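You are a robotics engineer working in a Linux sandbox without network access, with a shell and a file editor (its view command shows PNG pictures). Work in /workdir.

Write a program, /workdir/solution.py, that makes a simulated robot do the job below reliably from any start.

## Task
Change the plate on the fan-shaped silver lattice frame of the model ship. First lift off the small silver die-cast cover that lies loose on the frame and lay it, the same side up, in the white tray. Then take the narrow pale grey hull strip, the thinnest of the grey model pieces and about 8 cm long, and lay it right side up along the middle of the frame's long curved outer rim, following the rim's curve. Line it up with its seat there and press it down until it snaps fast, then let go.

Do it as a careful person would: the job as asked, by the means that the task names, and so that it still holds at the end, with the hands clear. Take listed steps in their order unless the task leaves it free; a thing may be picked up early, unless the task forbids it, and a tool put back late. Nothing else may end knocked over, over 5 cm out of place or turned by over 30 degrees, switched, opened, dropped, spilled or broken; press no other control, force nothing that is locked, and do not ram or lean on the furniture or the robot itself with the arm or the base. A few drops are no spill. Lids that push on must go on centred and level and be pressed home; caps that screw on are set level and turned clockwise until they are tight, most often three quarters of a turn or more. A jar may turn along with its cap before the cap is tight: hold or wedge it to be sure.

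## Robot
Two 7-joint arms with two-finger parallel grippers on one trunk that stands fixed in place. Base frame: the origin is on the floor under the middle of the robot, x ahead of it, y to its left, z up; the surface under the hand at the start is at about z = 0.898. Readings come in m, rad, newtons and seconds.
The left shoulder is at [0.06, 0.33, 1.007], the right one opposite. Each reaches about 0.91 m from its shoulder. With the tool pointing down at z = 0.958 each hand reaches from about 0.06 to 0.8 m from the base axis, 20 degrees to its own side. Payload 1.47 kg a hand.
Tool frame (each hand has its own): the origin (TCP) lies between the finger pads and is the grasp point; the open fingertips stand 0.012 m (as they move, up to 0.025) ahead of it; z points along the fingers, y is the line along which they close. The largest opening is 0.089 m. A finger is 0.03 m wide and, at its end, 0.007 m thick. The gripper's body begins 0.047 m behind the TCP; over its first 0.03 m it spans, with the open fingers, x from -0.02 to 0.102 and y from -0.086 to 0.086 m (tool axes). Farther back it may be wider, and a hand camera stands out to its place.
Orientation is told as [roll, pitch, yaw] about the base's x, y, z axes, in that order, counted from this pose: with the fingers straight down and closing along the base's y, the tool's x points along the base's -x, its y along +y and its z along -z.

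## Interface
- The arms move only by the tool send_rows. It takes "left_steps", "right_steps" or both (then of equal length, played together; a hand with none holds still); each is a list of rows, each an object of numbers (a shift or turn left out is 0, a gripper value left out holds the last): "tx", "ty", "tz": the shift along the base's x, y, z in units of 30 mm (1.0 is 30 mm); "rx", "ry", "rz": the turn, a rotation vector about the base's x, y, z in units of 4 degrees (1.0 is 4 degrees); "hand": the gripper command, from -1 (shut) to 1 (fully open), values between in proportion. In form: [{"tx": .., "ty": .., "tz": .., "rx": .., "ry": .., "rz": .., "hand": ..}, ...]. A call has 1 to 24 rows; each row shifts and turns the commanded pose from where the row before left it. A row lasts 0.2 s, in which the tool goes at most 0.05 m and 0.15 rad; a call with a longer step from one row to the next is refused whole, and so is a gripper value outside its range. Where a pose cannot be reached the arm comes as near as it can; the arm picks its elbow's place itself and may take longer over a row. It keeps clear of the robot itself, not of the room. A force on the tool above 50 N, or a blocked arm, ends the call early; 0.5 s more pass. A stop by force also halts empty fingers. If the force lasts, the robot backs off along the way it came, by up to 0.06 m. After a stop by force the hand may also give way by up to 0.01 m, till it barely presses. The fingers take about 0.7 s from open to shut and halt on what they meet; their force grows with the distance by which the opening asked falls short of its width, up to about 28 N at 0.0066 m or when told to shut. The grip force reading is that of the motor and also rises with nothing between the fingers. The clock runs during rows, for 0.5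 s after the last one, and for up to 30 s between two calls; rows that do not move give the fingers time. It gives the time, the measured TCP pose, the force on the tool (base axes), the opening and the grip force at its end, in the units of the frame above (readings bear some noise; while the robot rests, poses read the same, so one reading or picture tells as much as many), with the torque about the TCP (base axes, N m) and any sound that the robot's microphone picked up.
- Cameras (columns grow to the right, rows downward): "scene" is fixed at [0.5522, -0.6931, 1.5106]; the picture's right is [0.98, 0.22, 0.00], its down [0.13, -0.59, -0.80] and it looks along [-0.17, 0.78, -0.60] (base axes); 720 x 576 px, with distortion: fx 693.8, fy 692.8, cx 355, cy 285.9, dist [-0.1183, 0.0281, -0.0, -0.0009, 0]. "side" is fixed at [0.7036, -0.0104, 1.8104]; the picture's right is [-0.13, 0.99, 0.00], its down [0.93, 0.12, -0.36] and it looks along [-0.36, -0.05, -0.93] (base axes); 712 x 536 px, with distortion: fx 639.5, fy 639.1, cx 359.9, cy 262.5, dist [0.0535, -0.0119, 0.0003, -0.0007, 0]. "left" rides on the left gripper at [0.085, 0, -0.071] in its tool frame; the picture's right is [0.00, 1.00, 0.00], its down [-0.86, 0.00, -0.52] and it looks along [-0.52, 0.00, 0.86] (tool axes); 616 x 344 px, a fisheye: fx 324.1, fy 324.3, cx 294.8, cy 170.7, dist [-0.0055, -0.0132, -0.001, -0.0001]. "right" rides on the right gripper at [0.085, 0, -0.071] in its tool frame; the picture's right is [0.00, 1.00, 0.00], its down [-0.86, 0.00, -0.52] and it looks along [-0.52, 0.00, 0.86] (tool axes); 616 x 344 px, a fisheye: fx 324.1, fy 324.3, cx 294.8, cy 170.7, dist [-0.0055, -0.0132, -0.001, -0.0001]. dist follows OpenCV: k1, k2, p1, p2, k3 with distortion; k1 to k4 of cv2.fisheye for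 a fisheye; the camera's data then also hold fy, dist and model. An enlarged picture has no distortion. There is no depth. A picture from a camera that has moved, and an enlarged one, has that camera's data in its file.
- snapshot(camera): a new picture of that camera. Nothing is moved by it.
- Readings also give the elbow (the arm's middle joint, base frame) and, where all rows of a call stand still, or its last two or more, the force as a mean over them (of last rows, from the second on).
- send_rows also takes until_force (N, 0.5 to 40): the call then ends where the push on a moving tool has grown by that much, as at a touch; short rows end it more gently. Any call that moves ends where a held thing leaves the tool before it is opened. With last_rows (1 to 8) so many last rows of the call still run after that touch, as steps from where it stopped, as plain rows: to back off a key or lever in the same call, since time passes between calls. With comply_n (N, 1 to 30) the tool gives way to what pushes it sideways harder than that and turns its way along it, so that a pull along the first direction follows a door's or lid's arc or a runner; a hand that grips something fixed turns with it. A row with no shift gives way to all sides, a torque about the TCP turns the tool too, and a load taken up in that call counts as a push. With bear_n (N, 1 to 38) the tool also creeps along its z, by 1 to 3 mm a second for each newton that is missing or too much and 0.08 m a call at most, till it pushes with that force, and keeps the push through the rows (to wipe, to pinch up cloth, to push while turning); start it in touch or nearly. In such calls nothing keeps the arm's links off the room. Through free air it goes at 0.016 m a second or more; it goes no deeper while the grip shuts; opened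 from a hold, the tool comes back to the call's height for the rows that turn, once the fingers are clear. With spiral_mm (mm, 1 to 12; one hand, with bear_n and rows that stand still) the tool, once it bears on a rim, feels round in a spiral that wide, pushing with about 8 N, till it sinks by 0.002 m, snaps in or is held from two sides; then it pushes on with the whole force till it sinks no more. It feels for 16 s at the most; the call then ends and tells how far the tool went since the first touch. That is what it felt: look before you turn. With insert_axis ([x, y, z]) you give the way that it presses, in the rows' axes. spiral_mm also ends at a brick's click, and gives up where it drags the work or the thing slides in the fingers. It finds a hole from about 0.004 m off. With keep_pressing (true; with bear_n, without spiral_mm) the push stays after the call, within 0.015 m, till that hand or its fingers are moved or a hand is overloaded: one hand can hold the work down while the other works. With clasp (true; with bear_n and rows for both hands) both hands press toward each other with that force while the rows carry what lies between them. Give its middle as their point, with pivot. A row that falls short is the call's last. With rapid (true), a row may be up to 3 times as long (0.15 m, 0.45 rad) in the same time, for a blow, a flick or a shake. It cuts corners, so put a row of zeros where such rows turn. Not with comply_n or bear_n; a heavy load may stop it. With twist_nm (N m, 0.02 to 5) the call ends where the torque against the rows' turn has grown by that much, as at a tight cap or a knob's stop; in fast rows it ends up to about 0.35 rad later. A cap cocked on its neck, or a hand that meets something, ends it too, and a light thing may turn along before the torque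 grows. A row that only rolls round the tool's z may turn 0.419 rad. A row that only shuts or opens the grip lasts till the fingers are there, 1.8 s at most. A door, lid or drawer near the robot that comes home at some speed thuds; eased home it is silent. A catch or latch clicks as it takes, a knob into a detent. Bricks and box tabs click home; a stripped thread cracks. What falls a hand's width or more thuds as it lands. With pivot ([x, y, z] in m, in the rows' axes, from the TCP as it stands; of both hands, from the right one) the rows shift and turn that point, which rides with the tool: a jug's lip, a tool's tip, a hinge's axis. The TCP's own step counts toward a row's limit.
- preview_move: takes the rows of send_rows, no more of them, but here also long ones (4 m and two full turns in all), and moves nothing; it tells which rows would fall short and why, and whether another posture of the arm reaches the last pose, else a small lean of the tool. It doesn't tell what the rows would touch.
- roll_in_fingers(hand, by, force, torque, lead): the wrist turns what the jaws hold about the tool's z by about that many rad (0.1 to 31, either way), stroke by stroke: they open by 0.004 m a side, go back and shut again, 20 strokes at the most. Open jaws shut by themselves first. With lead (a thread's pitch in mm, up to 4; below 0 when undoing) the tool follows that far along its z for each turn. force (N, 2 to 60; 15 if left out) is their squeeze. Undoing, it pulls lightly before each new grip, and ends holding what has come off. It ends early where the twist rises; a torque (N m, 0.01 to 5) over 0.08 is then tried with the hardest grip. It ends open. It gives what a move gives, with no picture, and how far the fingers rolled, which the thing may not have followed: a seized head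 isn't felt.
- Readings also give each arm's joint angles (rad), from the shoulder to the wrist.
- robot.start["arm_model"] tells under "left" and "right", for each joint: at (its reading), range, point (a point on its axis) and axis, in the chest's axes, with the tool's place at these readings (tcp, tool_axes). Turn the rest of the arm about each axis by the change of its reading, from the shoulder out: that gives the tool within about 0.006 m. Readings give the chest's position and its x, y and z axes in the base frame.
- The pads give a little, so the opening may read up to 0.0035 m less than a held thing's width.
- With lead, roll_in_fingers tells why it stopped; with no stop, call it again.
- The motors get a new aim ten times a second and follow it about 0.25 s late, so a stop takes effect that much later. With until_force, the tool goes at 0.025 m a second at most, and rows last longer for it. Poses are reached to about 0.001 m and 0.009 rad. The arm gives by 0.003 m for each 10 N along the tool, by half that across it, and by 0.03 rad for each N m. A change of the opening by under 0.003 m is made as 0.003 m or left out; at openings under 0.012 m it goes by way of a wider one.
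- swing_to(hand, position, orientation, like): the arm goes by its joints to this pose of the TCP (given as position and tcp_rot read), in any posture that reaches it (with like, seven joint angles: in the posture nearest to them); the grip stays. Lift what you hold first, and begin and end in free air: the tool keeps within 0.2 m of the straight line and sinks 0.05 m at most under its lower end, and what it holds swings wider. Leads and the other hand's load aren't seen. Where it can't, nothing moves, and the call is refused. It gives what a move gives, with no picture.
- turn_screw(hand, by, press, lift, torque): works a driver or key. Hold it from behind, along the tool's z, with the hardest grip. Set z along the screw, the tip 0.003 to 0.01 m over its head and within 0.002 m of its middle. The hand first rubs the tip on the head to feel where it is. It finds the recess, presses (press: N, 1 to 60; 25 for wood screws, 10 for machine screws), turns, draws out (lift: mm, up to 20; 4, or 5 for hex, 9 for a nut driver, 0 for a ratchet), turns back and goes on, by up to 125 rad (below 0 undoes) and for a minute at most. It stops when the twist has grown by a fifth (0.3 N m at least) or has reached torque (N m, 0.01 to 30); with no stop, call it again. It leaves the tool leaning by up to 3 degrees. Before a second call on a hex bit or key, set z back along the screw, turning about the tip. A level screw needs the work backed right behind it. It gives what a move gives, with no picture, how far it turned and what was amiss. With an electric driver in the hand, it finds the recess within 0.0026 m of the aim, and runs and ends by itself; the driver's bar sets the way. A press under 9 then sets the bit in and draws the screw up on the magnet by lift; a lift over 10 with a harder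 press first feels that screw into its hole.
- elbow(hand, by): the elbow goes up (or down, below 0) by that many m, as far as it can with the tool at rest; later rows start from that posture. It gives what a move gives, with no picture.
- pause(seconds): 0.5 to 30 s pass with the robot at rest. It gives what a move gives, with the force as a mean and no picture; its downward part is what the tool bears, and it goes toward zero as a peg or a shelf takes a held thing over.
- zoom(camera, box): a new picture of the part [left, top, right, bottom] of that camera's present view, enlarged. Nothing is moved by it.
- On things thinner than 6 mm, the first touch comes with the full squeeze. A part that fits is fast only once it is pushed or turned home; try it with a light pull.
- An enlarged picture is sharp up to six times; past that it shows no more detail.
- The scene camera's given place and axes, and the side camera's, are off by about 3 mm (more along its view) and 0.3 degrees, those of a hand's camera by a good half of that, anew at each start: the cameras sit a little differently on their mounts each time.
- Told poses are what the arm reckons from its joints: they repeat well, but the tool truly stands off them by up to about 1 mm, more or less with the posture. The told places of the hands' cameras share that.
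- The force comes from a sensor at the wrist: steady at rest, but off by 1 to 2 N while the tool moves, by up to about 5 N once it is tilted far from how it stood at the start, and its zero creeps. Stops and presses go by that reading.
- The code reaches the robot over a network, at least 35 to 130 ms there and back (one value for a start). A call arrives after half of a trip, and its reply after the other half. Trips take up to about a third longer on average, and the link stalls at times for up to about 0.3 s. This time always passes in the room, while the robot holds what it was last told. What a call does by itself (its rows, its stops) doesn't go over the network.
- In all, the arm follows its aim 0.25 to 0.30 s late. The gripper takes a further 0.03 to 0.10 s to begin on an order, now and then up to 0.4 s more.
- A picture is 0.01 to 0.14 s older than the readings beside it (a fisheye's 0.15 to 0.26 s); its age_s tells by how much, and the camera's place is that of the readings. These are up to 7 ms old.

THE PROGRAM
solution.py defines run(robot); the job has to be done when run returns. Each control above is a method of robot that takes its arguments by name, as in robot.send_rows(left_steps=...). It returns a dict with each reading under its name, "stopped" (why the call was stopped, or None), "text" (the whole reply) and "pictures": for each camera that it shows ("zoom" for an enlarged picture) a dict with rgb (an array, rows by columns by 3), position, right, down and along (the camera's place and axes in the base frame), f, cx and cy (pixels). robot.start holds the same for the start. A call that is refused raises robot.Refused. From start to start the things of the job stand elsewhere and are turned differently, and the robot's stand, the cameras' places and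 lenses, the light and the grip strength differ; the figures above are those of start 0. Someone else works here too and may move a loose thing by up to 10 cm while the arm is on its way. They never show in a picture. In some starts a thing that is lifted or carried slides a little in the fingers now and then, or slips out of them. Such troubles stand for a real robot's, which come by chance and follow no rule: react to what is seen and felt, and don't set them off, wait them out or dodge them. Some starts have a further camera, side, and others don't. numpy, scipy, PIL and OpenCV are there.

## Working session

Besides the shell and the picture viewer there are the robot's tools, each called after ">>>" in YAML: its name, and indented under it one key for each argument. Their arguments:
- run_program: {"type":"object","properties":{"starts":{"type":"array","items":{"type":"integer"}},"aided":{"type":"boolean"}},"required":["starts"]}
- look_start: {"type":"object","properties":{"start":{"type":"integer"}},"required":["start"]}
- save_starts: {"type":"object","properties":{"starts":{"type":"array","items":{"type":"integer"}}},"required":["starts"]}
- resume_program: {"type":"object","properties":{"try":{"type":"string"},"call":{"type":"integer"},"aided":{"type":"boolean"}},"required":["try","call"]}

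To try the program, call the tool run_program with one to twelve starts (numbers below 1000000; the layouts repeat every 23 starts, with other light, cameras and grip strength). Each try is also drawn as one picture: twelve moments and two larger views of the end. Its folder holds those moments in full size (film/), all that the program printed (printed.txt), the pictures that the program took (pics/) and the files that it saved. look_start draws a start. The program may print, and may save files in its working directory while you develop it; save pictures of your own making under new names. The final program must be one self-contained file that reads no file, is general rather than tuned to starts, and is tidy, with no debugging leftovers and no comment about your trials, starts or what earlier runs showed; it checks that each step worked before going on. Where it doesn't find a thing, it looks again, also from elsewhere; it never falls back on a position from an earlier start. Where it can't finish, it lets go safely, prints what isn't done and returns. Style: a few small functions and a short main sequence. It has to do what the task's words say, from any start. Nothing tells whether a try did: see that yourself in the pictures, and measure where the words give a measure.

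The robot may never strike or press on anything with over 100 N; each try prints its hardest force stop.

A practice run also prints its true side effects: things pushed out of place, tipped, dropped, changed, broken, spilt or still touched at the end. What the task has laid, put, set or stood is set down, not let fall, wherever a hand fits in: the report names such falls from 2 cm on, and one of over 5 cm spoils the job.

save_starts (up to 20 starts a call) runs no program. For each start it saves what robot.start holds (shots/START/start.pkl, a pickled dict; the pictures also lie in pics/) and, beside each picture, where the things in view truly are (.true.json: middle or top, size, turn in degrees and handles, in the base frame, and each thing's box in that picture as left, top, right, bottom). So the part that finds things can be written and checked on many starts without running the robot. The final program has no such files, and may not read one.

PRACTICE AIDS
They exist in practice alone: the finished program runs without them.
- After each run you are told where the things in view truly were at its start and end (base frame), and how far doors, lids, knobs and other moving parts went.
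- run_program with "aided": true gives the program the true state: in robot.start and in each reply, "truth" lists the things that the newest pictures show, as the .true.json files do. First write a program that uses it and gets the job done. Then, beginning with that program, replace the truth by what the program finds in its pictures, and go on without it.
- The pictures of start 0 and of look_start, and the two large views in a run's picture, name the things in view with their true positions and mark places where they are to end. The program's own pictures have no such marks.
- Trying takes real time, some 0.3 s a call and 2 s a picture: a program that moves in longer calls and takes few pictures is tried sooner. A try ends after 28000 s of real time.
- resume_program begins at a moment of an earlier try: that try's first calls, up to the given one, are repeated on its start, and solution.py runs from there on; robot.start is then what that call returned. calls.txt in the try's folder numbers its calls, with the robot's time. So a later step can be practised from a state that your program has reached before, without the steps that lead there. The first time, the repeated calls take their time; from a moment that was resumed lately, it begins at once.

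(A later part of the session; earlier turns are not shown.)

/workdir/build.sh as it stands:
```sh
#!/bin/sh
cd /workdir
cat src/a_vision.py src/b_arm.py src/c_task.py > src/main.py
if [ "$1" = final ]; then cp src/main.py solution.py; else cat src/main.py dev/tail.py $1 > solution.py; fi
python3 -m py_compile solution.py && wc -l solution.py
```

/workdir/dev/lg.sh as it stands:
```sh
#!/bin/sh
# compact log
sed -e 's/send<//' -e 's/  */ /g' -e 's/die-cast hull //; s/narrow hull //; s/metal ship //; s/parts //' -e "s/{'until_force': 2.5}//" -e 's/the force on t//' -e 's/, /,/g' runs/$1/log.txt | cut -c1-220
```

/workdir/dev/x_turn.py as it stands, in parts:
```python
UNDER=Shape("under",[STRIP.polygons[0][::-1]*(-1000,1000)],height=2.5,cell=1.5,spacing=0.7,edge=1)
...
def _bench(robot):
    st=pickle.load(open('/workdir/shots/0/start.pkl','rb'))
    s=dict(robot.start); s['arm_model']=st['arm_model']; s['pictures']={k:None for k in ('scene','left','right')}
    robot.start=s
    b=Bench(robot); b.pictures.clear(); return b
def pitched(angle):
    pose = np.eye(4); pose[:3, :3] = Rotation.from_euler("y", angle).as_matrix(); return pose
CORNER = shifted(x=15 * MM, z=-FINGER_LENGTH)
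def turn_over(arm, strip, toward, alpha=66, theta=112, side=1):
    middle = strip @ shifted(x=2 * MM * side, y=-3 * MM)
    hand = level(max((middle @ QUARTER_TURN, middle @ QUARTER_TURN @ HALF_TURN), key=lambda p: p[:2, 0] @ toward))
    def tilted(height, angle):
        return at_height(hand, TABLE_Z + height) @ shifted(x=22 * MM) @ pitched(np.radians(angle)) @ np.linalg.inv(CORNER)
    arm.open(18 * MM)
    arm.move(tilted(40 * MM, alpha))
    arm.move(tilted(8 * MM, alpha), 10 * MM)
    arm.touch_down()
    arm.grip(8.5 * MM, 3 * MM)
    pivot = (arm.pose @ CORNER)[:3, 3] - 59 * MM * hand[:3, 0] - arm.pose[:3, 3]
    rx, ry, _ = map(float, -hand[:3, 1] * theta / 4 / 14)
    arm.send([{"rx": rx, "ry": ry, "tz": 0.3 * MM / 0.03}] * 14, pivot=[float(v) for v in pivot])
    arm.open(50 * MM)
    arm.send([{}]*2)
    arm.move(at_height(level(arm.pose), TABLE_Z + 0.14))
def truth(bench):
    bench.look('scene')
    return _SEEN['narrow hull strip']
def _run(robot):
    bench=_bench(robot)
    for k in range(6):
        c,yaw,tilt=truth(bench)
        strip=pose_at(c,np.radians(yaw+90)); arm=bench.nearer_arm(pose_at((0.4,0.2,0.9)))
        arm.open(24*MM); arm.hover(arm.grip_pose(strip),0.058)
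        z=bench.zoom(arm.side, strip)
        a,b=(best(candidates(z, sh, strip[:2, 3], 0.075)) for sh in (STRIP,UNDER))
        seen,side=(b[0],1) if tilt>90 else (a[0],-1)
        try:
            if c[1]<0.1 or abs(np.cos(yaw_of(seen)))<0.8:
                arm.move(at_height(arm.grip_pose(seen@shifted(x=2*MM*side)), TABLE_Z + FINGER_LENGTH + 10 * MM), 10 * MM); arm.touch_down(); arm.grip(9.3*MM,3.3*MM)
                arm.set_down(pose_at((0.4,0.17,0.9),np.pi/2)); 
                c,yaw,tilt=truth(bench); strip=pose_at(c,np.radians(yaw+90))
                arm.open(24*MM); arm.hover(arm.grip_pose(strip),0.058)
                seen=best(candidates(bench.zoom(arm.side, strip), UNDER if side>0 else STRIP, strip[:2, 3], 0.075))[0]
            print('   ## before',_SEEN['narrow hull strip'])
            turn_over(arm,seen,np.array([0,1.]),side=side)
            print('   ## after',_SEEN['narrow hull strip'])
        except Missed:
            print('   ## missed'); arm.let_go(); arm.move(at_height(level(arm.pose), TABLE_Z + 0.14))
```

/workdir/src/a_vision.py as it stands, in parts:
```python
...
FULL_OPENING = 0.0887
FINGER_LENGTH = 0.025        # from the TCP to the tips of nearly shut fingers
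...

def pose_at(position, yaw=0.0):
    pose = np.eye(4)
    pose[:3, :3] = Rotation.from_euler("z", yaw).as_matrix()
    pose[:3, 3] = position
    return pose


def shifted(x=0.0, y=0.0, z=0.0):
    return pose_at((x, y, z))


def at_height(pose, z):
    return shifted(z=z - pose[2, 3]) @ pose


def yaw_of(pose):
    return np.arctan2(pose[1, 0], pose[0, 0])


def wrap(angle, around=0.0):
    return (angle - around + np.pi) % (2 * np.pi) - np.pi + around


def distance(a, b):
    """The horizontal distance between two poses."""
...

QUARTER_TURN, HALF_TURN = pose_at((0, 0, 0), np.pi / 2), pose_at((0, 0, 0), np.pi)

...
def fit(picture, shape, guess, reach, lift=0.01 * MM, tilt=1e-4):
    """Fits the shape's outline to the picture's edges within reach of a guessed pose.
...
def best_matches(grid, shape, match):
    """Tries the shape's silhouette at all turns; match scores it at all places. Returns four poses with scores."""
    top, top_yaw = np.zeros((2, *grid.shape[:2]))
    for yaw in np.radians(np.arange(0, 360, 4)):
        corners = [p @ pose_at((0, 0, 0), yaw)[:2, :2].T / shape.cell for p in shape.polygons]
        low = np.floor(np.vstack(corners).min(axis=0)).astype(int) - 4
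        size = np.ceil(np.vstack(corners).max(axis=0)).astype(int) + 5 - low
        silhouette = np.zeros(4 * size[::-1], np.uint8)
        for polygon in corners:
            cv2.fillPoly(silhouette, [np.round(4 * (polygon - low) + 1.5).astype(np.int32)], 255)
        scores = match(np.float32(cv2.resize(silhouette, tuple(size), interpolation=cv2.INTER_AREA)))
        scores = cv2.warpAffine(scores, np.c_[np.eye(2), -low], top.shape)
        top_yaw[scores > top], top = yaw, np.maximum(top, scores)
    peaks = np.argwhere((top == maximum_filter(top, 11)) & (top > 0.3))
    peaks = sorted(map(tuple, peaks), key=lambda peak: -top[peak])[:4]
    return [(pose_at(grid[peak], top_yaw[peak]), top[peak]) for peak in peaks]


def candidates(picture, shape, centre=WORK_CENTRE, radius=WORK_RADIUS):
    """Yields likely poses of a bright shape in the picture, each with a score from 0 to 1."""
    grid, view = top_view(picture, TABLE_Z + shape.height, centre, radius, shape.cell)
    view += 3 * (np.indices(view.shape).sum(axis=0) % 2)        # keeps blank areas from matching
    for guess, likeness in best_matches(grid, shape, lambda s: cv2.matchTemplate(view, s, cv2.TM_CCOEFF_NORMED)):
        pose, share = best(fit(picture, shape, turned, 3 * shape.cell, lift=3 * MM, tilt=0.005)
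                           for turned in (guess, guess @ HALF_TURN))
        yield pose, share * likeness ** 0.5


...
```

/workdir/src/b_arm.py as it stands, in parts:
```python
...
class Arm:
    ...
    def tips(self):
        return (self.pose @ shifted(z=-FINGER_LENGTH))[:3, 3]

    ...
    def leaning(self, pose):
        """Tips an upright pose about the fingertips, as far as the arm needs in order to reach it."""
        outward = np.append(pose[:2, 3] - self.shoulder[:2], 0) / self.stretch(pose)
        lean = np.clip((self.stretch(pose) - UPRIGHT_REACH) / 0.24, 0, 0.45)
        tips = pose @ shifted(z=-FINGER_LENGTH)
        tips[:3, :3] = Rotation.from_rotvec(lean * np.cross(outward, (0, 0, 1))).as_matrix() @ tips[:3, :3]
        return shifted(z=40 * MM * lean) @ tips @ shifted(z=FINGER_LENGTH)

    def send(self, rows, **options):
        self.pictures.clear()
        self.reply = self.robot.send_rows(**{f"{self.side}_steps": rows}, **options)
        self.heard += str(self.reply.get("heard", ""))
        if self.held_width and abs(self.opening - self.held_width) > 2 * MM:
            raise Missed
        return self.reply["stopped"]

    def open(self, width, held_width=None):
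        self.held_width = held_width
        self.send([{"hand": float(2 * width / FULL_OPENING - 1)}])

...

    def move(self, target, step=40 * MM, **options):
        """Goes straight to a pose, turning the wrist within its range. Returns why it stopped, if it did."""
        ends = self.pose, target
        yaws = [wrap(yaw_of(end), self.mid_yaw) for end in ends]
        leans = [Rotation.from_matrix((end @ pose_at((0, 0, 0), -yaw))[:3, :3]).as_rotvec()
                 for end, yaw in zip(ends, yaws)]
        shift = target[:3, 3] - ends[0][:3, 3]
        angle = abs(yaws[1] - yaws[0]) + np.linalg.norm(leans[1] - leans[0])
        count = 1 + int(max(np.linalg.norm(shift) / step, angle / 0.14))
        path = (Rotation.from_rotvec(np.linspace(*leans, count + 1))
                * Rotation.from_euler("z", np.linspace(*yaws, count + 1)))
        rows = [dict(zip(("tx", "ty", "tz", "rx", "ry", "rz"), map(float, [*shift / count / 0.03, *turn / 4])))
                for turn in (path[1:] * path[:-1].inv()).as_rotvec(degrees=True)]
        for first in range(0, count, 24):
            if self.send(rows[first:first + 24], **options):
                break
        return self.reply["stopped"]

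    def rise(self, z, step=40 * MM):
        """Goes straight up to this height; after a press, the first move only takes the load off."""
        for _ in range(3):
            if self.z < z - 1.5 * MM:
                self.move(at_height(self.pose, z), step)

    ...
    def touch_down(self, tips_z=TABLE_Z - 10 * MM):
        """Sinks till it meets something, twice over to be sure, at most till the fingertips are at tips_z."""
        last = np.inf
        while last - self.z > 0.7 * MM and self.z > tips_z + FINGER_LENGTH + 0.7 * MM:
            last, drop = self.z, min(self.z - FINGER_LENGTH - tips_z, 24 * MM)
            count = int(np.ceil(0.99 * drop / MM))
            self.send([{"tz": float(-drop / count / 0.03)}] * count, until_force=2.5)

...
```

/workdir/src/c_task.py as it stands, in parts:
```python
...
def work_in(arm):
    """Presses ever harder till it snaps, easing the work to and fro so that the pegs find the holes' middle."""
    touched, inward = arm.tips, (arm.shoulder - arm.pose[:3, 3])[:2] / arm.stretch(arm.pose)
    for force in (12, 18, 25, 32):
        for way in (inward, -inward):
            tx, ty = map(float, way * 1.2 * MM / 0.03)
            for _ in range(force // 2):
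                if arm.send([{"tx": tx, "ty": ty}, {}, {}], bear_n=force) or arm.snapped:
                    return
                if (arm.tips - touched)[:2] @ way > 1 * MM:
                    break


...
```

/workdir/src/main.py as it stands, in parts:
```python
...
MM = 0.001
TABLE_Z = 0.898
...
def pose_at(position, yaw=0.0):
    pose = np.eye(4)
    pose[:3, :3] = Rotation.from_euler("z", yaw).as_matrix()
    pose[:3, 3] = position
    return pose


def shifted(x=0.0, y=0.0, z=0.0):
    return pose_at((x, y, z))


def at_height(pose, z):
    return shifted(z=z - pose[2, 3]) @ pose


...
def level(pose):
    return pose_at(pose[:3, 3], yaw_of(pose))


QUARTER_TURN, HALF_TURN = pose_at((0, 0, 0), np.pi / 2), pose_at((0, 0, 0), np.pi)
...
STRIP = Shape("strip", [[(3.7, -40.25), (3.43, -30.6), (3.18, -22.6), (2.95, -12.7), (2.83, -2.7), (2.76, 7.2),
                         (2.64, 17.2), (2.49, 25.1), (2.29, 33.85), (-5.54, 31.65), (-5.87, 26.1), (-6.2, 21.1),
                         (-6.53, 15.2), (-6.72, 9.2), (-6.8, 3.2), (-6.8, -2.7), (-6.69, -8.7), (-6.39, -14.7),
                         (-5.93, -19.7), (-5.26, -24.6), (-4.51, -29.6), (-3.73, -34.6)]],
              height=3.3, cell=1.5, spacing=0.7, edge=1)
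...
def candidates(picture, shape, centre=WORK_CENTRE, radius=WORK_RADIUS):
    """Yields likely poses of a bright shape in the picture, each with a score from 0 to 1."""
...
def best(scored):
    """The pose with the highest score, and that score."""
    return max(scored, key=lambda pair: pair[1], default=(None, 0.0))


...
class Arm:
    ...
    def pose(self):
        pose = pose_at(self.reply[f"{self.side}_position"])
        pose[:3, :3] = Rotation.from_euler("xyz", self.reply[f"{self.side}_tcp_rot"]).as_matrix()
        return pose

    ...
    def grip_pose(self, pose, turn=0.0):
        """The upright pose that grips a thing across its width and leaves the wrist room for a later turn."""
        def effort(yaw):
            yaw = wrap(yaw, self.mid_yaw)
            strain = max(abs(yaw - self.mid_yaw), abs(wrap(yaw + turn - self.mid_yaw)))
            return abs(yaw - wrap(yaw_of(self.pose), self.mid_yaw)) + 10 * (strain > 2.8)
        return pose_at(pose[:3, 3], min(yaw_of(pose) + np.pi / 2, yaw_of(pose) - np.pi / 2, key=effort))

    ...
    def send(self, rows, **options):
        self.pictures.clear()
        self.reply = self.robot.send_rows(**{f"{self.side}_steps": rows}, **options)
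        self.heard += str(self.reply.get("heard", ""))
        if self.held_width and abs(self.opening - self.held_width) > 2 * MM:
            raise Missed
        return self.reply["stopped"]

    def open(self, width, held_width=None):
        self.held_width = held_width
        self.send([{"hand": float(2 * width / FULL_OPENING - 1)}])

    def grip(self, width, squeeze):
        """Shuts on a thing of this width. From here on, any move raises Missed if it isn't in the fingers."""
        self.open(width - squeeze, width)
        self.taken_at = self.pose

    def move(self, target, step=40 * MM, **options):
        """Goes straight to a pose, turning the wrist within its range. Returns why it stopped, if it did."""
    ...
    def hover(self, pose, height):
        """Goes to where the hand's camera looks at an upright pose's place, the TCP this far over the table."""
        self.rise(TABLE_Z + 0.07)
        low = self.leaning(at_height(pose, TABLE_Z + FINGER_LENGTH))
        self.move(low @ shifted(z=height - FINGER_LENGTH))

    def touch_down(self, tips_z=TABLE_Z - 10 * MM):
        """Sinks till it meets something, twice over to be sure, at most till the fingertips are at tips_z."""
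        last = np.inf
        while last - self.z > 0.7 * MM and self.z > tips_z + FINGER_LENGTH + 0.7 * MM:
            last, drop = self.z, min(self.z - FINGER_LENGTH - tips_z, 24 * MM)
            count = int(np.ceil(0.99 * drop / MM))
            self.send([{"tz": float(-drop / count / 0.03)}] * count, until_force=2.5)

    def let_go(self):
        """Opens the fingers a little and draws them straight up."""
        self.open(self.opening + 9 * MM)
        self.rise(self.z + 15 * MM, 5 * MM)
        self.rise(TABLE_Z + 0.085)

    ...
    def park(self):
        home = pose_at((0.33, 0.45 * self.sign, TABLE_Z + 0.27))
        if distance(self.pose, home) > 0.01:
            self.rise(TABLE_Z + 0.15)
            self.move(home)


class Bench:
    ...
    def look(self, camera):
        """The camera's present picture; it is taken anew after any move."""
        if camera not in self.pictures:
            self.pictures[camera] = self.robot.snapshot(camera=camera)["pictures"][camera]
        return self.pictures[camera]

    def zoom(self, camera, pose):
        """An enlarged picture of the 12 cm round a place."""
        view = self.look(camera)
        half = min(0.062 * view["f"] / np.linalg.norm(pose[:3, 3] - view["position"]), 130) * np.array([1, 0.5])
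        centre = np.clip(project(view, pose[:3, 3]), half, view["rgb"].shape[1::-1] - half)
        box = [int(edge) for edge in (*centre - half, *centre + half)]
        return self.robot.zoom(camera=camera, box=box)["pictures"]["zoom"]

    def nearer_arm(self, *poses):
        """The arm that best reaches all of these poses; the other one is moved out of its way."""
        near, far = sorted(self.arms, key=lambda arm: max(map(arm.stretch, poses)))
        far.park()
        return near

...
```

>>> resume_program:
  try: "040_start32"
  call: 36
  aided: true

```text
start 32: the program crashed; ended at 59 s after 1 calls; force stops 0; side effects: none; picture: runs/042_start32/film.png
truly, at the start (base frame, m): die-cast hull cover middle [0.48, -0.101, 0.912], turned -90.0 degrees; parts tray top [0.67, -0.05, 0.903], turned -90.0 degrees; metal ship frame middle [0.449, -0.1, 0.903], turned -90.0 degrees; narrow hull strip middle [0.399, 0.148, 0.899], turned -90.0 degrees; strip of black tape middle [0.599, -0.211, 0.9], turned -90.0 degrees; tweezers middle [0.646, 0.08, 0.905], turned -21.0 degrees; tweezers leg middle [0.641, 0.088, 0.905], turned to -0.0 degrees (shut 0.0, open 5.0); phone middle [0.645, 0.243, 0.906], turned -96.0 degrees; cable clip middle [0.607, 0.355, 0.906], turned -62.0 degrees; nipper handle middle [0.661, -0.227, 0.904], turned to -0.0 degrees (shut 0.0, open 16.0); parts tray middle [0.67, -0.05, 0.91], turned -90.0 degrees; measuring cup middle [0.714, 0.11, 0.916], turned -90.0 degrees; computer mouse middle [0.661, -0.337, 0.918], turned -78.0 degrees; wooden stick middle [0.723, 0.127, 0.911], turned 141.0 degrees; sprue nippers middle [0.707, -0.23, 0.904], turned -106.0 degrees; long screwdriver middle [0.693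, 0.146, 0.904], turned 156.0 degrees
truly, at the end (base frame, m): die-cast hull cover middle [0.669, -0.045, 0.909], turned -92.0 degrees; parts tray top [0.67, -0.05, 0.903], turned -90.0 degrees; metal ship frame middle [0.449, -0.1, 0.903], turned -90.0 degrees; parts tray middle [0.67, -0.05, 0.91], turned -90.0 degrees; tweezers middle [0.646, 0.08, 0.905], turned -21.0 degrees; tweezers leg middle [0.641, 0.088, 0.905], turned to -0.0 degrees (shut 0.0, open 5.0); measuring cup middle [0.714, 0.11, 0.916], turned -90.0 degrees; large deck panel middle [0.765, -0.184, 0.905], turned -18.0 degrees; small deck panel middle [0.819, -0.049, 0.904], turned -68.0 degrees; nipper handle middle [0.661, -0.227, 0.904], turned to -0.0 degrees (shut 0.0, open 16.0); wooden stick middle [0.723, 0.127, 0.911], turned 141.0 degrees; torch button middle [0.816, 0.105, 0.985], slid to -0.0 (shut 0.0, open 0.002); strip of black tape middle [0.599, -0.211, 0.9], turned -90.0 degrees; long screwdriver middle [0.693, 0.146, 0.904], turned 156.0 degrees; screw box middle [0.838, -0.134, 0.908], turned -82.0 degrees; torch middle [0.816, 0.105, 0.942], turned -90.0 degrees
truly, parts that move: tweezers leg turns from 0 (shut) to 5 (open) degrees: -0 at the start, -0 to -0 on the way, -0 at the end; nipper handle turns from 0 (shut) to 16 (open) degrees: -0 at the start, -0 to -0 on the way, -0 at the end; work light key slides from 0 (shut) to 1 (open) mm: -0 at the start, -0 to -0 on the way, -0 at the end; camera record key slides from 0 (shut) to 1 (open) mm: -0 at the start, -0 to -0 on the way, -0 at the end; work light dimmer key slides from 0 (shut) to 1 (open) mm: -0 at the start, -0 to -0 on the way, -0 at the end; torch button slides from 0 (shut) to 2 (open) mm: -0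 at the start, -0 to -0 on the way, -0 at the end
slips 0
Traceback (most recent call last):
  File "solution.py", line 705, in run
    with contextlib.redirect_stdout(buf): _run(_Spy(robot))
                                          ~~~~^^^^^^^^^^^^^
  File "solution.py", line 744, in _run
    c,yaw,tilt=truth(bench)
               ~~~~~^^^^^^^
  File "solution.py", line 740, in truth
    return _SEEN['narrow hull strip']
           ~~~~~^^^^^^^^^^^^^^^^^^^^^
KeyError: 'narrow hull strip'
```

```bash
cd /workdir && r=$(ls runs | tail -1); sh dev/lg.sh $r | grep -A1 -E "##|pivot|findZ| g=[12][0-9]" | grep -E "##|pivot|findZ|TRUE| L open" | sed "s/{'pivot[^}]*}//" | cut -c1-150; tail -5 runs/$r/printed.txt
```

```text
               ~~~~~^^^^^^^
  File "solution.py", line 740, in truth
    return _SEEN['narrow hull strip']
           ~~~~~^^^^^^^^^^^^^^^^^^^^^
KeyError: 'narrow hull strip'
```

```bash
cd /workdir && python3 - <<'EOF'
s=open('/workdir/dev/x_turn.py').read()
s=s.replace("""    bench.look('scene')
    return""","""    bench.look('left')
    return""").replace("""    bench=_bench(robot)
    for k""","""    bench=_bench(robot); bench.arms[1].park(); bench.arms[0].hover(pose_at((0.4,0.15,0.9),np.pi/2),0.12)
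    for k""")
open('/workdir/dev/x_turn.py','w').write(s)
EOF
./build.sh dev/x_turn.py
```

```text
761 solution.py
```

>>> resume_program:
  try: "040_start32"
  call: 36
  aided: true

```text
start 32: the program ran to its end; ended at 201 s after 108 calls; force stops 0; side effects: spine strip tipped; picture: runs/043_start32/film.png
truly, at the start (base frame, m): die-cast hull cover middle [0.48, -0.101, 0.912], turned -90.0 degrees; parts tray top [0.67, -0.05, 0.903], turned -90.0 degrees; metal ship frame middle [0.449, -0.1, 0.903], turned -90.0 degrees; narrow hull strip middle [0.399, 0.148, 0.899], turned -90.0 degrees; strip of black tape middle [0.599, -0.211, 0.9], turned -90.0 degrees; tweezers middle [0.646, 0.08, 0.905], turned -21.0 degrees; tweezers leg middle [0.641, 0.088, 0.905], turned to -0.0 degrees (shut 0.0, open 5.0); phone middle [0.645, 0.243, 0.906], turned -96.0 degrees; cable clip middle [0.607, 0.355, 0.906], turned -62.0 degrees; nipper handle middle [0.661, -0.227, 0.904], turned to -0.0 degrees (shut 0.0, open 16.0); parts tray middle [0.67, -0.05, 0.91], turned -90.0 degrees; measuring cup middle [0.714, 0.11, 0.916], turned -90.0 degrees; computer mouse middle [0.661, -0.337, 0.918], turned -78.0 degrees; wooden stick middle [0.723, 0.127, 0.911], turned 141.0 degrees; sprue nippers middle [0.707, -0.23, 0.904], turned -106.0 degrees; long screwdriver middle [0.693, 0.146, 0.904], turned 156.0 degrees
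truly, at the end (base frame, m): die-cast hull cover middle [0.669, -0.045, 0.909], turned -92.0 degrees; parts tray top [0.67, -0.05, 0.903], turned -90.0 degrees; metal ship frame middle [0.449, -0.1, 0.903], turned -90.0 degrees; narrow hull strip middle [0.372, 0.078, 0.899], turned 91.0 degrees; tweezers middle [0.646, 0.08, 0.905], turned -21.0 degrees; tweezers leg middle [0.641, 0.088, 0.905], turned to -0.0 degrees (shut 0.0, open 5.0); phone middle [0.645, 0.243, 0.906], turned -96.0 degrees; parts tray middle [0.67, -0.05, 0.91], turned -90.0 degrees; measuring cup middle [0.714, 0.11, 0.916], turned -90.0 degrees; wooden stick middle [0.723, 0.127, 0.911], turned 141.0 degrees; long screwdriver middle [0.693, 0.146, 0.904], turned 156.0 degrees; model holder stand middle [0.61, -0.492, 0.93], turned -90.0 degrees; cable clip middle [0.607, 0.355, 0.906], turned -62.0 degrees; remote control middle [0.744, 0.158, 0.908], turned -107.0 degrees; strip of black tape middle [0.599, -0.211, 0.9], turned -90.0 degrees; remote direction ring middle [0.769, 0.151, 0.918], slid to -0.0 (shut 0.0, open 0.001)
truly, parts that move: tweezers leg turns from 0 (shut) to 5 (open) degrees: -0 at the start, -0 to -0 on the way, -0 at the end; nipper handle turns from 0 (shut) to 16 (open) degrees: -0 at the start, -0 to -0 on the way, -0 at the end; torch button slides from 0 (shut) to 2 (open) mm: -0 at the start, -0 to -0 on the way, -0 at the end; work light key slides from 0 (shut) to 1 (open) mm: -0 at the start, -0 to -0 on the way, -0 at the end; starboard frame screw turns from 0 (shut) to 3240 (open) degrees: 0 at the start, 0 to 0 on the way, 0 at the end; camera record key slides from 0 (shut) to 1 (open) mm: -0 at the start, -0 to -0 on the way, -0 at the end;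 port frame screw turns from 0 (shut) to 3240 (open) degrees: 0 at the start, 0 to 0 on the way, 0 at the end; remote number 6 key slides from 0 (shut) to 1 (open) mm: -0 at the start, -0 to -0 on the way, -0 at the end
slips 2
```

```bash
cd /workdir && r=$(ls runs | tail -1); sh dev/lg.sh $r | grep -A1 -E "##|pivot|findZ| g=[12][0-9]|op=(49|50)" | grep -E "##|pivot|findZ|TRUE| L open" | sed "s/{'pivot[^}]*}//; s/F=\[[^]]*\]//" | cut -c1-130; tail -5 runs/$r/printed.txt
```

```text
 findZ strip (400.2 150.6 902.6 | -0.04 -0.01 -0.05) 0.94 0.00
 findZ under (400.3 147.3 902.3 | -0.01 -0.00 -178.15) 0.74 0.00
 ## before ([0.399,0.148,0.899],-90.0,0)
 11 73.0 L open n=1 p=[398.5,147.9,956.4] rot=[0.1,-0.1,89.6]  op=17.5 g=0 
 16 81.7 L open n=1 p=[397.9,185.9,921.7] rot=[-0.2,66.0,89.8]  op=8.4 g=22 
 TRUE strip ([0.398,0.148,0.899],-88.0,0)
 17 85.1 L turn_over n=14  p=[398.2,59.3,963.4] rot=[-0.4,-45.7,90.4]  op=8.4 g=22 
 TRUE strip ([0.399,0.094,0.937],84.0,112)
 18 86.3 L open n=1 p=[397.6,60.0,963.5] rot=[-0.4,-45.8,90.3]  op=49.7 g=0 
 TRUE strip ([0.398,0.063,0.899],65.0,178)
 ## after ([0.398,0.063,0.899],65.0,178)
 findZ strip (399.0 61.5 902.6 | 0.00 -0.00 -26.45) 0.75 0.00
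 findZ under (397.7 58.8 901.7 | 0.12 -0.02 155.48) 0.92 0.00
 29 98.8 L open n=1 p=[396.0,59.7,923.1] rot=[-0.1,0.1,65.6]  op=8.9 g=18 
 TRUE strip ([0.398,0.063,0.899],68.0,179)
 TRUE strip ([0.399,0.063,0.918],66.0,180)
 ## missed
 32 103.6 L open n=1 p=[399.3,169.4,942.0] rot=[0.1,0.0,89.8]  op=14.4 g=0 
 findZ strip (404.5 164.7 902.4 | 0.00 -0.01 -179.53) 0.96 0.00
 findZ under (404.4 168.2 902.1 | 0.00 0.00 2.35) 0.74 0.00
 ## before ([0.406,0.169,0.899],90.0,0)
 41 110.6 L open n=1 p=[406.6,169.2,955.6] rot=[0.1,0.0,89.8]  op=17.5 g=0 
 46 119.5 L open n=1 p=[405.6,206.7,921.9] rot=[-0.3,65.5,90.0]  op=7.9 g=22 
 TRUE strip ([0.406,0.169,0.899],91.0,0)
 47 122.9 L turn_over n=14  p=[406.8,81.0,964.0] rot=[0.1,-46.1,90.5]  op=7.7 g=16 
 TRUE strip ([0.407,0.116,0.937],-85.0,111)
 48 124.1 L open n=1 p=[406.5,80.2,962.8] rot=[0.2,-46.2,90.5]  op=49.9 g=0 
 TRUE strip ([0.406,0.089,0.899],-69.0,178)
 ## after ([0.406,0.089,0.899],-69.0,178)
 findZ strip (405.6 85.9 902.2 | -0.01 0.00 -161.18) 0.69 0.08
 findZ under (404.1 90.1 901.1 | -0.11 -0.00 20.64) 0.91 0.00
 ## missed
 60 137.6 L open n=1 p=[406.4,90.8,923.1] rot=[0.2,-0.1,110.5]  op=15.6 g=0 
 findZ strip (404.2 84.8 902.3 | -0.00 0.00 -156.06) 0.70 0.04
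 findZ under (402.3 88.8 901.4 | -0.10 -0.00 25.77) 0.89 0.00
 72 150.5 L open n=1 p=[404.7,89.7,923.2] rot=[-0.1,-0.1,115.9]  op=7.9 g=17 
 TRUE strip ([0.404,0.088,0.899],-62.0,180)
 ## missed
 74 153.4 L open n=1 p=[404.4,89.4,942.2] rot=[-0.2,0.3,115.9]  op=15.1 g=0 
 findZ strip (398.1 80.8 902.0 | -0.00 0.00 -150.47) 0.69 0.02
 findZ under (395.8 84.7 900.9 | -0.11 -0.00 31.36) 0.90 0.04
 86 166.4 L open n=1 p=[397.6,85.1,923.0] rot=[0.1,-0.1,121.1]  op=9.1 g=20 
 TRUE strip ([0.398,0.083,0.899],-57.0,178)
 TRUE strip ([0.398,0.083,0.918],-57.0,178)
 TRUE strip ([0.399,0.168,0.918],-88.0,178)
 TRUE strip ([0.399,0.169,0.899],-88.0,178)
 91 177.2 L open n=1 p=[400.0,170.3,923.3] rot=[0.1,-0.2,90.4]  op=18.5 g=0 
 findZ under (397.4 170.7 901.6 | -0.10 -0.00 1.64) 0.92 0.00
 ## before ([0.399,0.169,0.899],-88.0,178)
 99 182.7 L open n=1 p=[398.9,168.7,956.0] rot=[-0.1,0.0,91.8]  op=18.5 g=0 
104 191.5 L open n=1 p=[398.7,206.9,921.9] rot=[0.2,66.1,91.4]  op=8.4 g=21 
 TRUE strip ([0.399,0.169,0.899],-88.0,179)
105 195.8 L turn_over n=14  p=[401.6,81.0,963.1] rot=[-0.1,-45.9,92.0]  op=8.4 g=21 
 TRUE strip ([0.4,0.116,0.936],91.0,69)
106 197.8 L open n=1 p=[402.3,80.5,963.3] rot=[-0.1,-45.9,92.0]  op=50.4 g=0 
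 TRUE strip ([0.372,0.078,0.899],91.0,178)
 ## after ([0.372,0.078,0.899],91.0,178)
slips 2
```

```bash
cd /workdir && python3 - <<'EOF'
s=open('/workdir/dev/x_turn.py').read()
s=s[:s.index('def turn_over')]+'''def turn_over(arm, strip, toward, side=1, end_h=16, end_b=-8):
    middle = strip @ shifted(x=2 * MM * side, y=-3 * MM)
    hand = level(max((middle @ QUARTER_TURN, middle @ QUARTER_TURN @ HALF_TURN), key=lambda p: p[:2, 0] @ toward))
    def tilted(along, height, angle):
        return at_height(hand, TABLE_Z + height * MM) @ shifted(x=along * MM) @ pitched(np.radians(angle)) @ np.linalg.inv(CORNER)
    arm.open(18 * MM)
    arm.move(tilted(22, 40, 66))
    arm.move(tilted(22, 8, 66), 10 * MM)
    arm.touch_down()
    arm.grip(8.5 * MM, 3 * MM)
    pivot = (arm.pose @ CORNER)[:3, 3] - 59 * MM * hand[:3, 0] - arm.pose[:3, 3]
    row = dict(zip(("tx", "ty", "tz", "rx", "ry", "rz"), map(float, [*(hand[:3, :3] @ (110, 0, 4)) / 30 / 14, *-hand[:3, 1] * 2])))
    arm.send([row] * 14, pivot=[float(v) for v in pivot])
    arm.held_width=None
    a,b=np.array([51,59,-46]),np.array([-25,end_h,end_b])
    for t in (1/3,2/3,1):
        arm.move(tilted(*(a+t*(b-a))), 8 * MM)
    arm.open(24 * MM)
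    arm.move(at_height(level(arm.pose), TABLE_Z + 0.1))
def truth(bench):
    bench.look('left')
    return _SEEN['narrow hull strip']
def _run(robot):
    bench=_bench(robot); bench.arms[1].park(); bench.arms[0].hover(pose_at((0.4,0.15,0.9),np.pi/2),0.12)
    for k in range(6):
        c,yaw,tilt=truth(bench)
        strip=pose_at(c,np.radians(yaw+90)); arm=bench.nearer_arm(pose_at((0.4,0.2,0.9)))
        arm.open(24*MM); arm.hover(arm.grip_pose(strip),0.058)
        z=bench.zoom(arm.side, strip)
        a,b=(best(candidates(z, sh, strip[:2, 3], 0.075)) for sh in (STRIP,UNDER))
        seen,side=(b[0],1) if tilt>90 else (a[0],-1)
        try:
            print('   ## before',_SEEN['narrow hull strip'])
            turn_over(arm,seen,np.array([0,1.]),side=side)
            print('   ## after',_SEEN['narrow hull strip'])
        except Missed:
            print('   ## missed'); arm.let_go(); arm.move(at_height(level(arm.pose), TABLE_Z + 0.14))
'''
open('/workdir/dev/x_turn.py','w').write(s)
EOF
./build.sh dev/x_turn.py
cat > dev/tn.sh <<'EOF'
cd /workdir; r=${1:-$(ls runs | tail -1)}; sh dev/lg.sh $r | grep -A1 -E "##|pivot| g=[12][0-9]|STOP the held|open.*op=2[34]" | grep -E "##|pivot|TRUE strip| g=[12][0-9]|STOP the held" | sed "s/{'pivot[^}]*}//; s/ n=[0-9]*//; s/; the comm.*//" | cut -c1-130 | paste -sd' ' | sed 's/  *\([0-9]* [0-9.]* [LR] \)/\n\1/g; s/ ##/\n##/g; s/TRUE strip//g' | sed 's/^[0-9]* [0-9.]* [LR] //'; tail -5 runs/$r/printed.txt
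EOF
```

```text
758 solution.py
```

>>> resume_program:
  try: "040_start32"
  call: 36
  aided: true

```text
start 32: the program ran to its end; ended at 205 s after 106 calls; force stops 0; side effects: none; picture: runs/044_start32/film.png
truly, at the start (base frame, m): die-cast hull cover middle [0.48, -0.101, 0.912], turned -90.0 degrees; parts tray top [0.67, -0.05, 0.903], turned -90.0 degrees; metal ship frame middle [0.449, -0.1, 0.903], turned -90.0 degrees; narrow hull strip middle [0.399, 0.148, 0.899], turned -90.0 degrees; strip of black tape middle [0.599, -0.211, 0.9], turned -90.0 degrees; tweezers middle [0.646, 0.08, 0.905], turned -21.0 degrees; tweezers leg middle [0.641, 0.088, 0.905], turned to -0.0 degrees (shut 0.0, open 5.0); phone middle [0.645, 0.243, 0.906], turned -96.0 degrees; cable clip middle [0.607, 0.355, 0.906], turned -62.0 degrees; nipper handle middle [0.661, -0.227, 0.904], turned to -0.0 degrees (shut 0.0, open 16.0); parts tray middle [0.67, -0.05, 0.91], turned -90.0 degrees; measuring cup middle [0.714, 0.11, 0.916], turned -90.0 degrees; computer mouse middle [0.661, -0.337, 0.918], turned -78.0 degrees; wooden stick middle [0.723, 0.127, 0.911], turned 141.0 degrees; sprue nippers middle [0.707, -0.23, 0.904], turned -106.0 degrees; long screwdriver middle [0.693, 0.146, 0.904], turned 156.0 degrees
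truly, at the end (base frame, m): die-cast hull cover middle [0.669, -0.045, 0.909], turned -92.0 degrees; parts tray top [0.67, -0.05, 0.903], turned -90.0 degrees; metal ship frame middle [0.449, -0.1, 0.903], turned -90.0 degrees; narrow hull strip middle [0.43, 0.2, 0.899], turned -95.0 degrees; tweezers middle [0.646, 0.08, 0.905], turned -21.0 degrees; tweezers leg middle [0.641, 0.088, 0.905], turned to -0.0 degrees (shut 0.0, open 5.0); phone middle [0.645, 0.243, 0.906], turned -96.0 degrees; remote number 9 key middle [0.701, 0.16, 0.917], slid to -0.0 (shut 0.0, open 0.001); remote number 8 key middle [0.704, 0.17, 0.917], slid to -0.0 (shut 0.0, open 0.001); remote number 7 key middle [0.707, 0.181, 0.917], slid to -0.0 (shut 0.0, open 0.001); cable clip middle [0.607, 0.355, 0.906], turned -62.0 degrees; measuring cup middle [0.714, 0.11, 0.916], turned -90.0 degrees; remote number 4 key middle [0.717, 0.177, 0.917], slid to -0.0 (shut 0.0, open 0.001); wooden stick middle [0.723, 0.127, 0.911], turned 141.0 degrees; long screwdriver middle [0.693, 0.146, 0.904], turned 156.0 degrees; parts tray middle [0.67, -0.05, 0.91], turned -90.0 degrees
truly, parts that move: tweezers leg turns from 0 (shut) to 5 (open) degrees: -0 at the start, -0 to -0 on the way, -0 at the end; nipper handle turns from 0 (shut) to 16 (open) degrees: -0 at the start, -0 to -0 on the way, -0 at the end; torch button slides from 0 (shut) to 2 (open) mm: -0 at the start, -0 to -0 on the way, -0 at the end; work light key slides from 0 (shut) to 1 (open) mm: -0 at the start, -0 to -0 on the way, -0 at the end; starboard frame screw turns from 0 (shut) to 3240 (open) degrees: 0 at the start, 0 to 0 on the way, 0 at the end; camera record key slides from 0 (shut) to 1 (open) mm: -0 at the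 start, -0 to -0 on the way, -0 at the end; port frame screw turns from 0 (shut) to 3240 (open) degrees: 0 at the start, 0 to 0 on the way, 0 at the end; remote number 6 key slides from 0 (shut) to 1 (open) mm: -0 at the start, -0 to -0 on the way, -0 at the end
slips 4
```

```bash
sh /workdir/dev/tn.sh
```

```text
## before ([0.399,0.148,0.899],-90.0,0)
open p=[398.6,185.0,921.9] rot=[0.4,65.7,90.1] F=[-0.5,2.4,0.1] op=8.4 g=21    ([0.399,0.148,0.899],-88.0,0)
turn_over  p=[397.8,170.4,963.1] rot=[-0.6,-46.3,90.5] F=[0.3,-0.5,-1.4] op=8.4 g=15    ([0.399,0.206,0.938],85.0,114)
move p=[398.8,146.3,956.0] rot=[0.4,-33.5,89.7] F=[0.4,-0.4,0.8] op=8.4 g=16    ([0.399,0.184,0.928],87.0,128)
move p=[398.8,124.8,946.6] rot=[-0.1,-20.5,89.8] F=[0.3,-0.2,-0.3] op=8.4 g=15    ([0.4,0.165,0.919],87.0,148)
move p=[397.8,102.9,936.1] rot=[0.2,-7.9,89.7] F=[0.2,0.6,-0.1] op=8.4 g=14    ([0.399,0.141,0.909],88.0,164)   ([0.4,0.139,0.899],85.0,178) 
## after ([0.4,0.139,0.899],85.0,178) 
## before ([0.4,0.139,0.899],85.0,178)
open p=[402.9,176.4,921.9] rot=[-0.1,65.6,85.2] F=[-0.5,2.5,-0.3] op=7.9 g=22    ([0.4,0.139,0.899],89.0,178)
turn_over  p=[401.8,161.5,970.2] rot=[-0.2,-38.4,85.6] F=[0.4,0.2,0.0] op=7.7 g=6 STOP the held thing left the tool   ([0.405,0.188,0.934],-136.0,86)
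move p=[399.2,135.9,956.8] rot=[-0.1,-33.6,85.4] F=[-0.6,-2.3,2.7] op=0.7 g=16    ([0.406,0.174,0.928],-104.0,56)
move p=[397.5,117.2,944.3] rot=[0.1,-20.5,85.2] F=[-0.1,0.3,-0.6] op=6.0 g=0 STOP the held thing left the tool   ([0.406,0.165,0.918],-96.0,37)
move p=[397.8,110.7,942.0] rot=[0.3,-17.2,85.1] F=[0.2,0.5,-0.4] op=6.0 g=0 STOP the held thing left the tool   ([0.406,0.163,0.914],-95.0,28)   ([0.411,0.164,0.911],-86.0,28) 
## after ([0.416,0.164,0.899],-83.0,0) 
## before ([0.416,0.164,0.899],-83.0,0)
open p=[410.0,201.5,922.0] rot=[0.0,65.9,98.0] F=[-0.7,3.0,0.0] op=8.4 g=21    ([0.416,0.164,0.899],-80.0,0)
turn_over  p=[413.1,184.7,964.0] rot=[-0.8,-46.2,98.1] F=[0.1,-0.1,-1.2] op=8.4 g=20    ([0.41,0.219,0.937],92.0,111)
move p=[415.5,163.2,955.6] rot=[0.3,-33.7,97.3] F=[-0.1,-1.1,1.3] op=8.4 g=16    ([0.412,0.202,0.927],94.0,129)
move p=[419.4,141.3,946.0] rot=[0.1,-20.6,97.8] F=[-0.1,0.4,-0.2] op=8.4 g=15    ([0.415,0.182,0.918],96.0,149)
move p=[420.7,120.1,936.6] rot=[-0.3,-7.6,97.8] F=[-0.3,0.6,-0.1] op=8.4 g=16    ([0.416,0.159,0.91],96.0,163)   ([0.418,0.157,0.899],93.0,178) 
## after ([0.418,0.157,0.899],93.0,178) 
## before ([0.418,0.157,0.899],93.0,178)
open p=[414.8,194.0,921.8] rot=[0.5,66.1,93.9] F=[-0.9,2.8,0.0] op=7.9 g=22    ([0.418,0.157,0.899],98.0,178)
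turn_over  p=[416.3,178.5,962.7] rot=[0.1,-46.2,93.4] F=[0.2,0.0,-1.5] op=0.7 g=14    ([0.418,0.214,0.936],-99.0,72) 
## missed 
## before ([0.423,0.186,0.899],-84.0,0)
open p=[418.1,223.0,921.8] rot=[0.0,65.9,95.9] F=[-0.3,3.2,0.1] op=8.4 g=21    ([0.422,0.186,0.899],-83.0,0)
turn_over  p=[419.2,207.6,963.9] rot=[-0.1,-46.0,96.3] F=[-0.1,0.2,-1.4] op=8.4 g=16    ([0.416,0.243,0.937],93.0,114)
move p=[423.2,183.8,955.7] rot=[0.2,-33.7,95.6] F=[-0.2,0.3,-0.6] op=8.4 g=15    ([0.419,0.223,0.927],95.0,129)
move p=[423.5,162.5,946.6] rot=[-0.3,-20.4,95.7] F=[-0.3,0.2,-0.3] op=8.4 g=15    ([0.421,0.203,0.918],93.0,148)
move p=[427.1,142.9,936.2] rot=[0.4,-8.0,95.6] F=[-0.1,0.5,-0.2] op=8.4 g=15    ([0.424,0.182,0.909],94.0,164)   ([0.427,0.18,0.899],90.0,178) 
## after ([0.427,0.18,0.899],90.0,178) 
## before ([0.427,0.18,0.899],90.0,178)
open p=[425.6,217.1,922.0] rot=[1.1,66.0,91.3] F=[-0.8,2.6,0.1] op=7.9 g=22    ([0.427,0.18,0.899],96.0,178)
turn_over  p=[426.3,201.3,963.5] rot=[-0.1,-46.1,90.7] F=[0.2,0.3,-1.1] op=7.9 g=22    ([0.427,0.236,0.937],-105.0,69)
move p=[426.5,178.7,955.9] rot=[-0.4,-33.1,90.4] F=[0.1,0.4,-0.9] op=6.5 g=0 STOP the held thing left the tool   ([0.43,0.214,0.928],-96.0,59) 
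## after ([0.43,0.2,0.899],-95.0,0)
slips 4
```

```bash
cd /workdir && python3 - <<'EOF'
p='src/b_arm.py'; s=open(p).read()
a=s.index('    def move(self'); b=s.index('    def rise')
s=s[:a]+'''    def follow(self, poses, **options):
        """Goes through these poses, with one row for each, unless it is stopped."""
        rows = []
        for a, b in zip([self.pose, *poses], poses):
            turn = Rotation.from_matrix(b[:3, :3] @ a[:3, :3].T).as_rotvec(degrees=True)
            rows.append(dict(zip(("tx", "ty", "tz", "rx", "ry", "rz"), [*(b - a)[:3, 3] / 0.03, *turn / 4])))
        for first in range(0, len(rows), 24):
            if self.send(rows[first:first + 24], **options):
                return

    def move(self, target, step=40 * MM):
        """Goes straight to a pose, turning the wrist within its range."""
        ends = self.pose, target
        yaws = [wrap(yaw_of(end), self.mid_yaw) for end in ends]
        leans = [Rotation.from_matrix((end @ pose_at((0, 0, 0), -yaw))[:3, :3]).as_rotvec()
                 for end, yaw in zip(ends, yaws)]
        places = [end[:3, 3] for end in ends]
        angle = abs(yaws[1] - yaws[0]) + np.linalg.norm(leans[1] - leans[0])
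        count = 2 + int(max(np.linalg.norm(places[1] - places[0]) / step, angle / 0.14))
        path = zip(*(np.linspace(*pair, count)[1:] for pair in (places, leans, yaws)))
        self.follow([shifted(*place) @ turned(lean) @ turned((0, 0, yaw)) for place, lean, yaw in path])

'''+s[b:]
s=s.replace('''        self.reply = self.robot.send_rows(**{f"{self.side}_steps": rows}, **options)''','''        rows = [{key: float(value) for key, value in row.items()} for row in rows]
        self.reply = self.robot.send_rows(**{f"{self.side}_steps": rows}, **options)''')
s=s.replace('float(2 * width / FULL_OPENING - 1)','2 * width / FULL_OPENING - 1').replace('float(-drop / count / 0.03)','-drop / count / 0.03')
s=s.replace('''        tips = pose @ shifted(z=-FINGER_LENGTH)
        tips[:3, :3] = Rotation.from_rotvec(lean * np.cross(outward, (0, 0, 1))).as_matrix() @ tips[:3, :3]
        return shifted(z=40 * MM * lean) @ tips @ shifted(z=FINGER_LENGTH)''','''        tips = pose @ shifted(z=-FINGER_LENGTH) @ turned(lean * np.cross(outward, (0, 0, 1)) @ pose[:3, :3])
        return shifted(z=40 * MM * lean) @ tips @ shifted(z=FINGER_LENGTH)''')
s=s.replace("end @ pose_at((0, 0, 0), -yaw)","end @ turned((0, 0, -yaw))")
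open(p,'w').write(s)
p='src/a_vision.py'; s=open(p).read()
a=s.index('def pose_at'); b=s.index('def at_height')
s=s[:a]+'''def shifted(x=0.0, y=0.0, z=0.0):
    pose = np.eye(4)
    pose[:3, 3] = x, y, z
    return pose


def turned(rotation_vector):
    pose = np.eye(4)
    pose[:3, :3] = Rotation.from_rotvec(rotation_vector).as_matrix()
    return pose


def pose_at(position, yaw=0.0):
    return shifted(*position) @ turned((0, 0, yaw))


'''+s[b:]
s=s.replace("QUARTER_TURN, HALF_TURN = pose_at((0, 0, 0), np.pi / 2), pose_at((0, 0, 0), np.pi)","QUARTER_TURN, HALF_TURN = turned((0, 0, np.pi / 2)), turned((0, 0, np.pi))")
s=s.replace("p @ pose_at((0, 0, 0), yaw)[:2, :2].T","p @ turned((0, 0, yaw))[:2, :2].T")
s=s.replace("fit(picture, shape, turned, 3 * shape.cell, lift=3 * MM, tilt=0.005)\n                           for turned in","fit(picture, shape, start, 3 * shape.cell, lift=3 * MM, tilt=0.005)\n                           for start in")
open(p,'w').write(s)
p='src/c_task.py'; s=open(p).read()
s=s.replace("tx, ty = map(float, way * 1.2 * MM / 0.03)","tx, ty = way * 1.2 * MM / 0.03")
open(p,'w').write(s)

s=open('/workdir/dev/x_turn.py').read()
a=s.index('def turn_over'); b=s.index('def truth')
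s=s[:a]+'''def turn_over(arm, strip, toward, side=1):
    middle = strip @ shifted(x=2 * MM * side, y=-3 * MM)
    hand = level(max((middle @ QUARTER_TURN, middle @ QUARTER_TURN @ HALF_TURN), key=lambda p: p[:2, 0] @ toward))
    print('   ## blunt' if hand[:3,0]@strip[:3,1]>0 else '   ## pointed')
    def tilted(along, height, angle):
        return at_height(hand, TABLE_Z + height * MM) @ shifted(x=along * MM) @ pitched(np.radians(angle)) @ np.linalg.inv(CORNER)
    arm.open(18 * MM)
    arm.move(tilted(22, 40, 66))
    arm.move(tilted(22, 8, 66), 10 * MM)
    arm.touch_down()
    arm.grip(8.5 * MM, 3 * MM)
    swing = [(-37 + a + 59 * np.cos(np.radians(a)), a / 16 + 59 * np.sin(np.radians(a)), 66 - a) for a in range(16, 113, 16)]
    arm.follow([tilted(*w) for w in [*swing, *np.linspace(swing[-1], (-25, 16, -8), 5)[1:]]], rapid=True)
    arm.open(24 * MM)
    arm.move(at_height(level(arm.pose), TABLE_Z + 0.1))
'''+s[b:]
s=s.replace("for k in range(6):","for way in (1,1,1,-1,-1,1,-1,-1):").replace("np.array([0,1.])","np.array([0,way])")
open('/workdir/dev/x_turn.py','w').write(s)
EOF
./build.sh dev/x_turn.py; sed -i 's/|pivot|/|rapid|/g' dev/tn.sh
```

```text
763 solution.py
```

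>>> resume_program:
  try: "040_start32"
  call: 36
  aided: true

```text
start 32: the program ran to its end; ended at 232 s after 129 calls; force stops 0; side effects: spine strip tipped; picture: runs/045_start32/film.png
truly, at the start (base frame, m): die-cast hull cover middle [0.48, -0.101, 0.912], turned -90.0 degrees; parts tray top [0.67, -0.05, 0.903], turned -90.0 degrees; metal ship frame middle [0.449, -0.1, 0.903], turned -90.0 degrees; narrow hull strip middle [0.399, 0.148, 0.899], turned -90.0 degrees; strip of black tape middle [0.599, -0.211, 0.9], turned -90.0 degrees; tweezers middle [0.646, 0.08, 0.905], turned -21.0 degrees; tweezers leg middle [0.641, 0.088, 0.905], turned to -0.0 degrees (shut 0.0, open 5.0); phone middle [0.645, 0.243, 0.906], turned -96.0 degrees; cable clip middle [0.607, 0.355, 0.906], turned -62.0 degrees; nipper handle middle [0.661, -0.227, 0.904], turned to -0.0 degrees (shut 0.0, open 16.0); parts tray middle [0.67, -0.05, 0.91], turned -90.0 degrees; measuring cup middle [0.714, 0.11, 0.916], turned -90.0 degrees; computer mouse middle [0.661, -0.337, 0.918], turned -78.0 degrees; wooden stick middle [0.723, 0.127, 0.911], turned 141.0 degrees; sprue nippers middle [0.707, -0.23, 0.904], turned -106.0 degrees; long screwdriver middle [0.693, 0.146, 0.904], turned 156.0 degrees
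truly, at the end (base frame, m): die-cast hull cover middle [0.669, -0.045, 0.909], turned -92.0 degrees; parts tray top [0.67, -0.05, 0.903], turned -90.0 degrees; metal ship frame middle [0.449, -0.1, 0.903], turned -90.0 degrees; narrow hull strip middle [0.334, 0.241, 0.903], turned 42.0 degrees; cable clip middle [0.607, 0.355, 0.906], turned -62.0 degrees; phone middle [0.645, 0.243, 0.906], turned -96.0 degrees; pipette middle [0.593, 0.458, 0.905], turned 8.0 degrees; mixing cup middle [0.631, 0.44, 0.92], turned -50.0 degrees; lamp remote key middle [0.663, 0.393, 0.922], slid to -0.0 (shut 0.0, open 0.001); lamp remote middle [0.664, 0.389, 0.91], turned -99.0 degrees; work light key middle [0.623, 0.493, 0.936], slid to -0.0 (shut 0.0, open 0.001); white charging plug middle [0.577, 0.519, 0.9], turned 180.0 degrees; tweezers leg middle [0.641, 0.088, 0.905], turned to -0.0 degrees (shut 0.0, open 5.0); tweezers middle [0.646, 0.08, 0.905], turned -21.0 degrees; port frame screw middle [0.368, -0.056, 0.913], turned to 0.0 degrees (shut 0.0, open 3240.0); short paint brush middle [0.673, 0.42, 0.902], turned 159.0 degrees
truly, parts that move: tweezers leg turns from 0 (shut) to 5 (open) degrees: -0 at the start, -0 to -0 on the way, -0 at the end; nipper handle turns from 0 (shut) to 16 (open) degrees: -0 at the start, -0 to -0 on the way, -0 at the end; torch button slides from 0 (shut) to 2 (open) mm: -0 at the start, -0 to -0 on the way, -0 at the end; work light key slides from 0 (shut) to 1 (open) mm: -0 at the start, -0 to -0 on the way, -0 at the end; starboard frame screw turns from 0 (shut) to 3240 (open) degrees: 0 at the start, 0 to 0 on the way, 0 at the end; camera record key slides from 0 (shut) to 1 (open) mm: -0 at the start, -0 to -0 on the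 way, -0 at the end; port frame screw turns from 0 (shut) to 3240 (open) degrees: 0 at the start, 0 to 0 on the way, 0 at the end; remote number 6 key slides from 0 (shut) to 1 (open) mm: -0 at the start, -0 to -0 on the way, -0 at the end
slips 6
```

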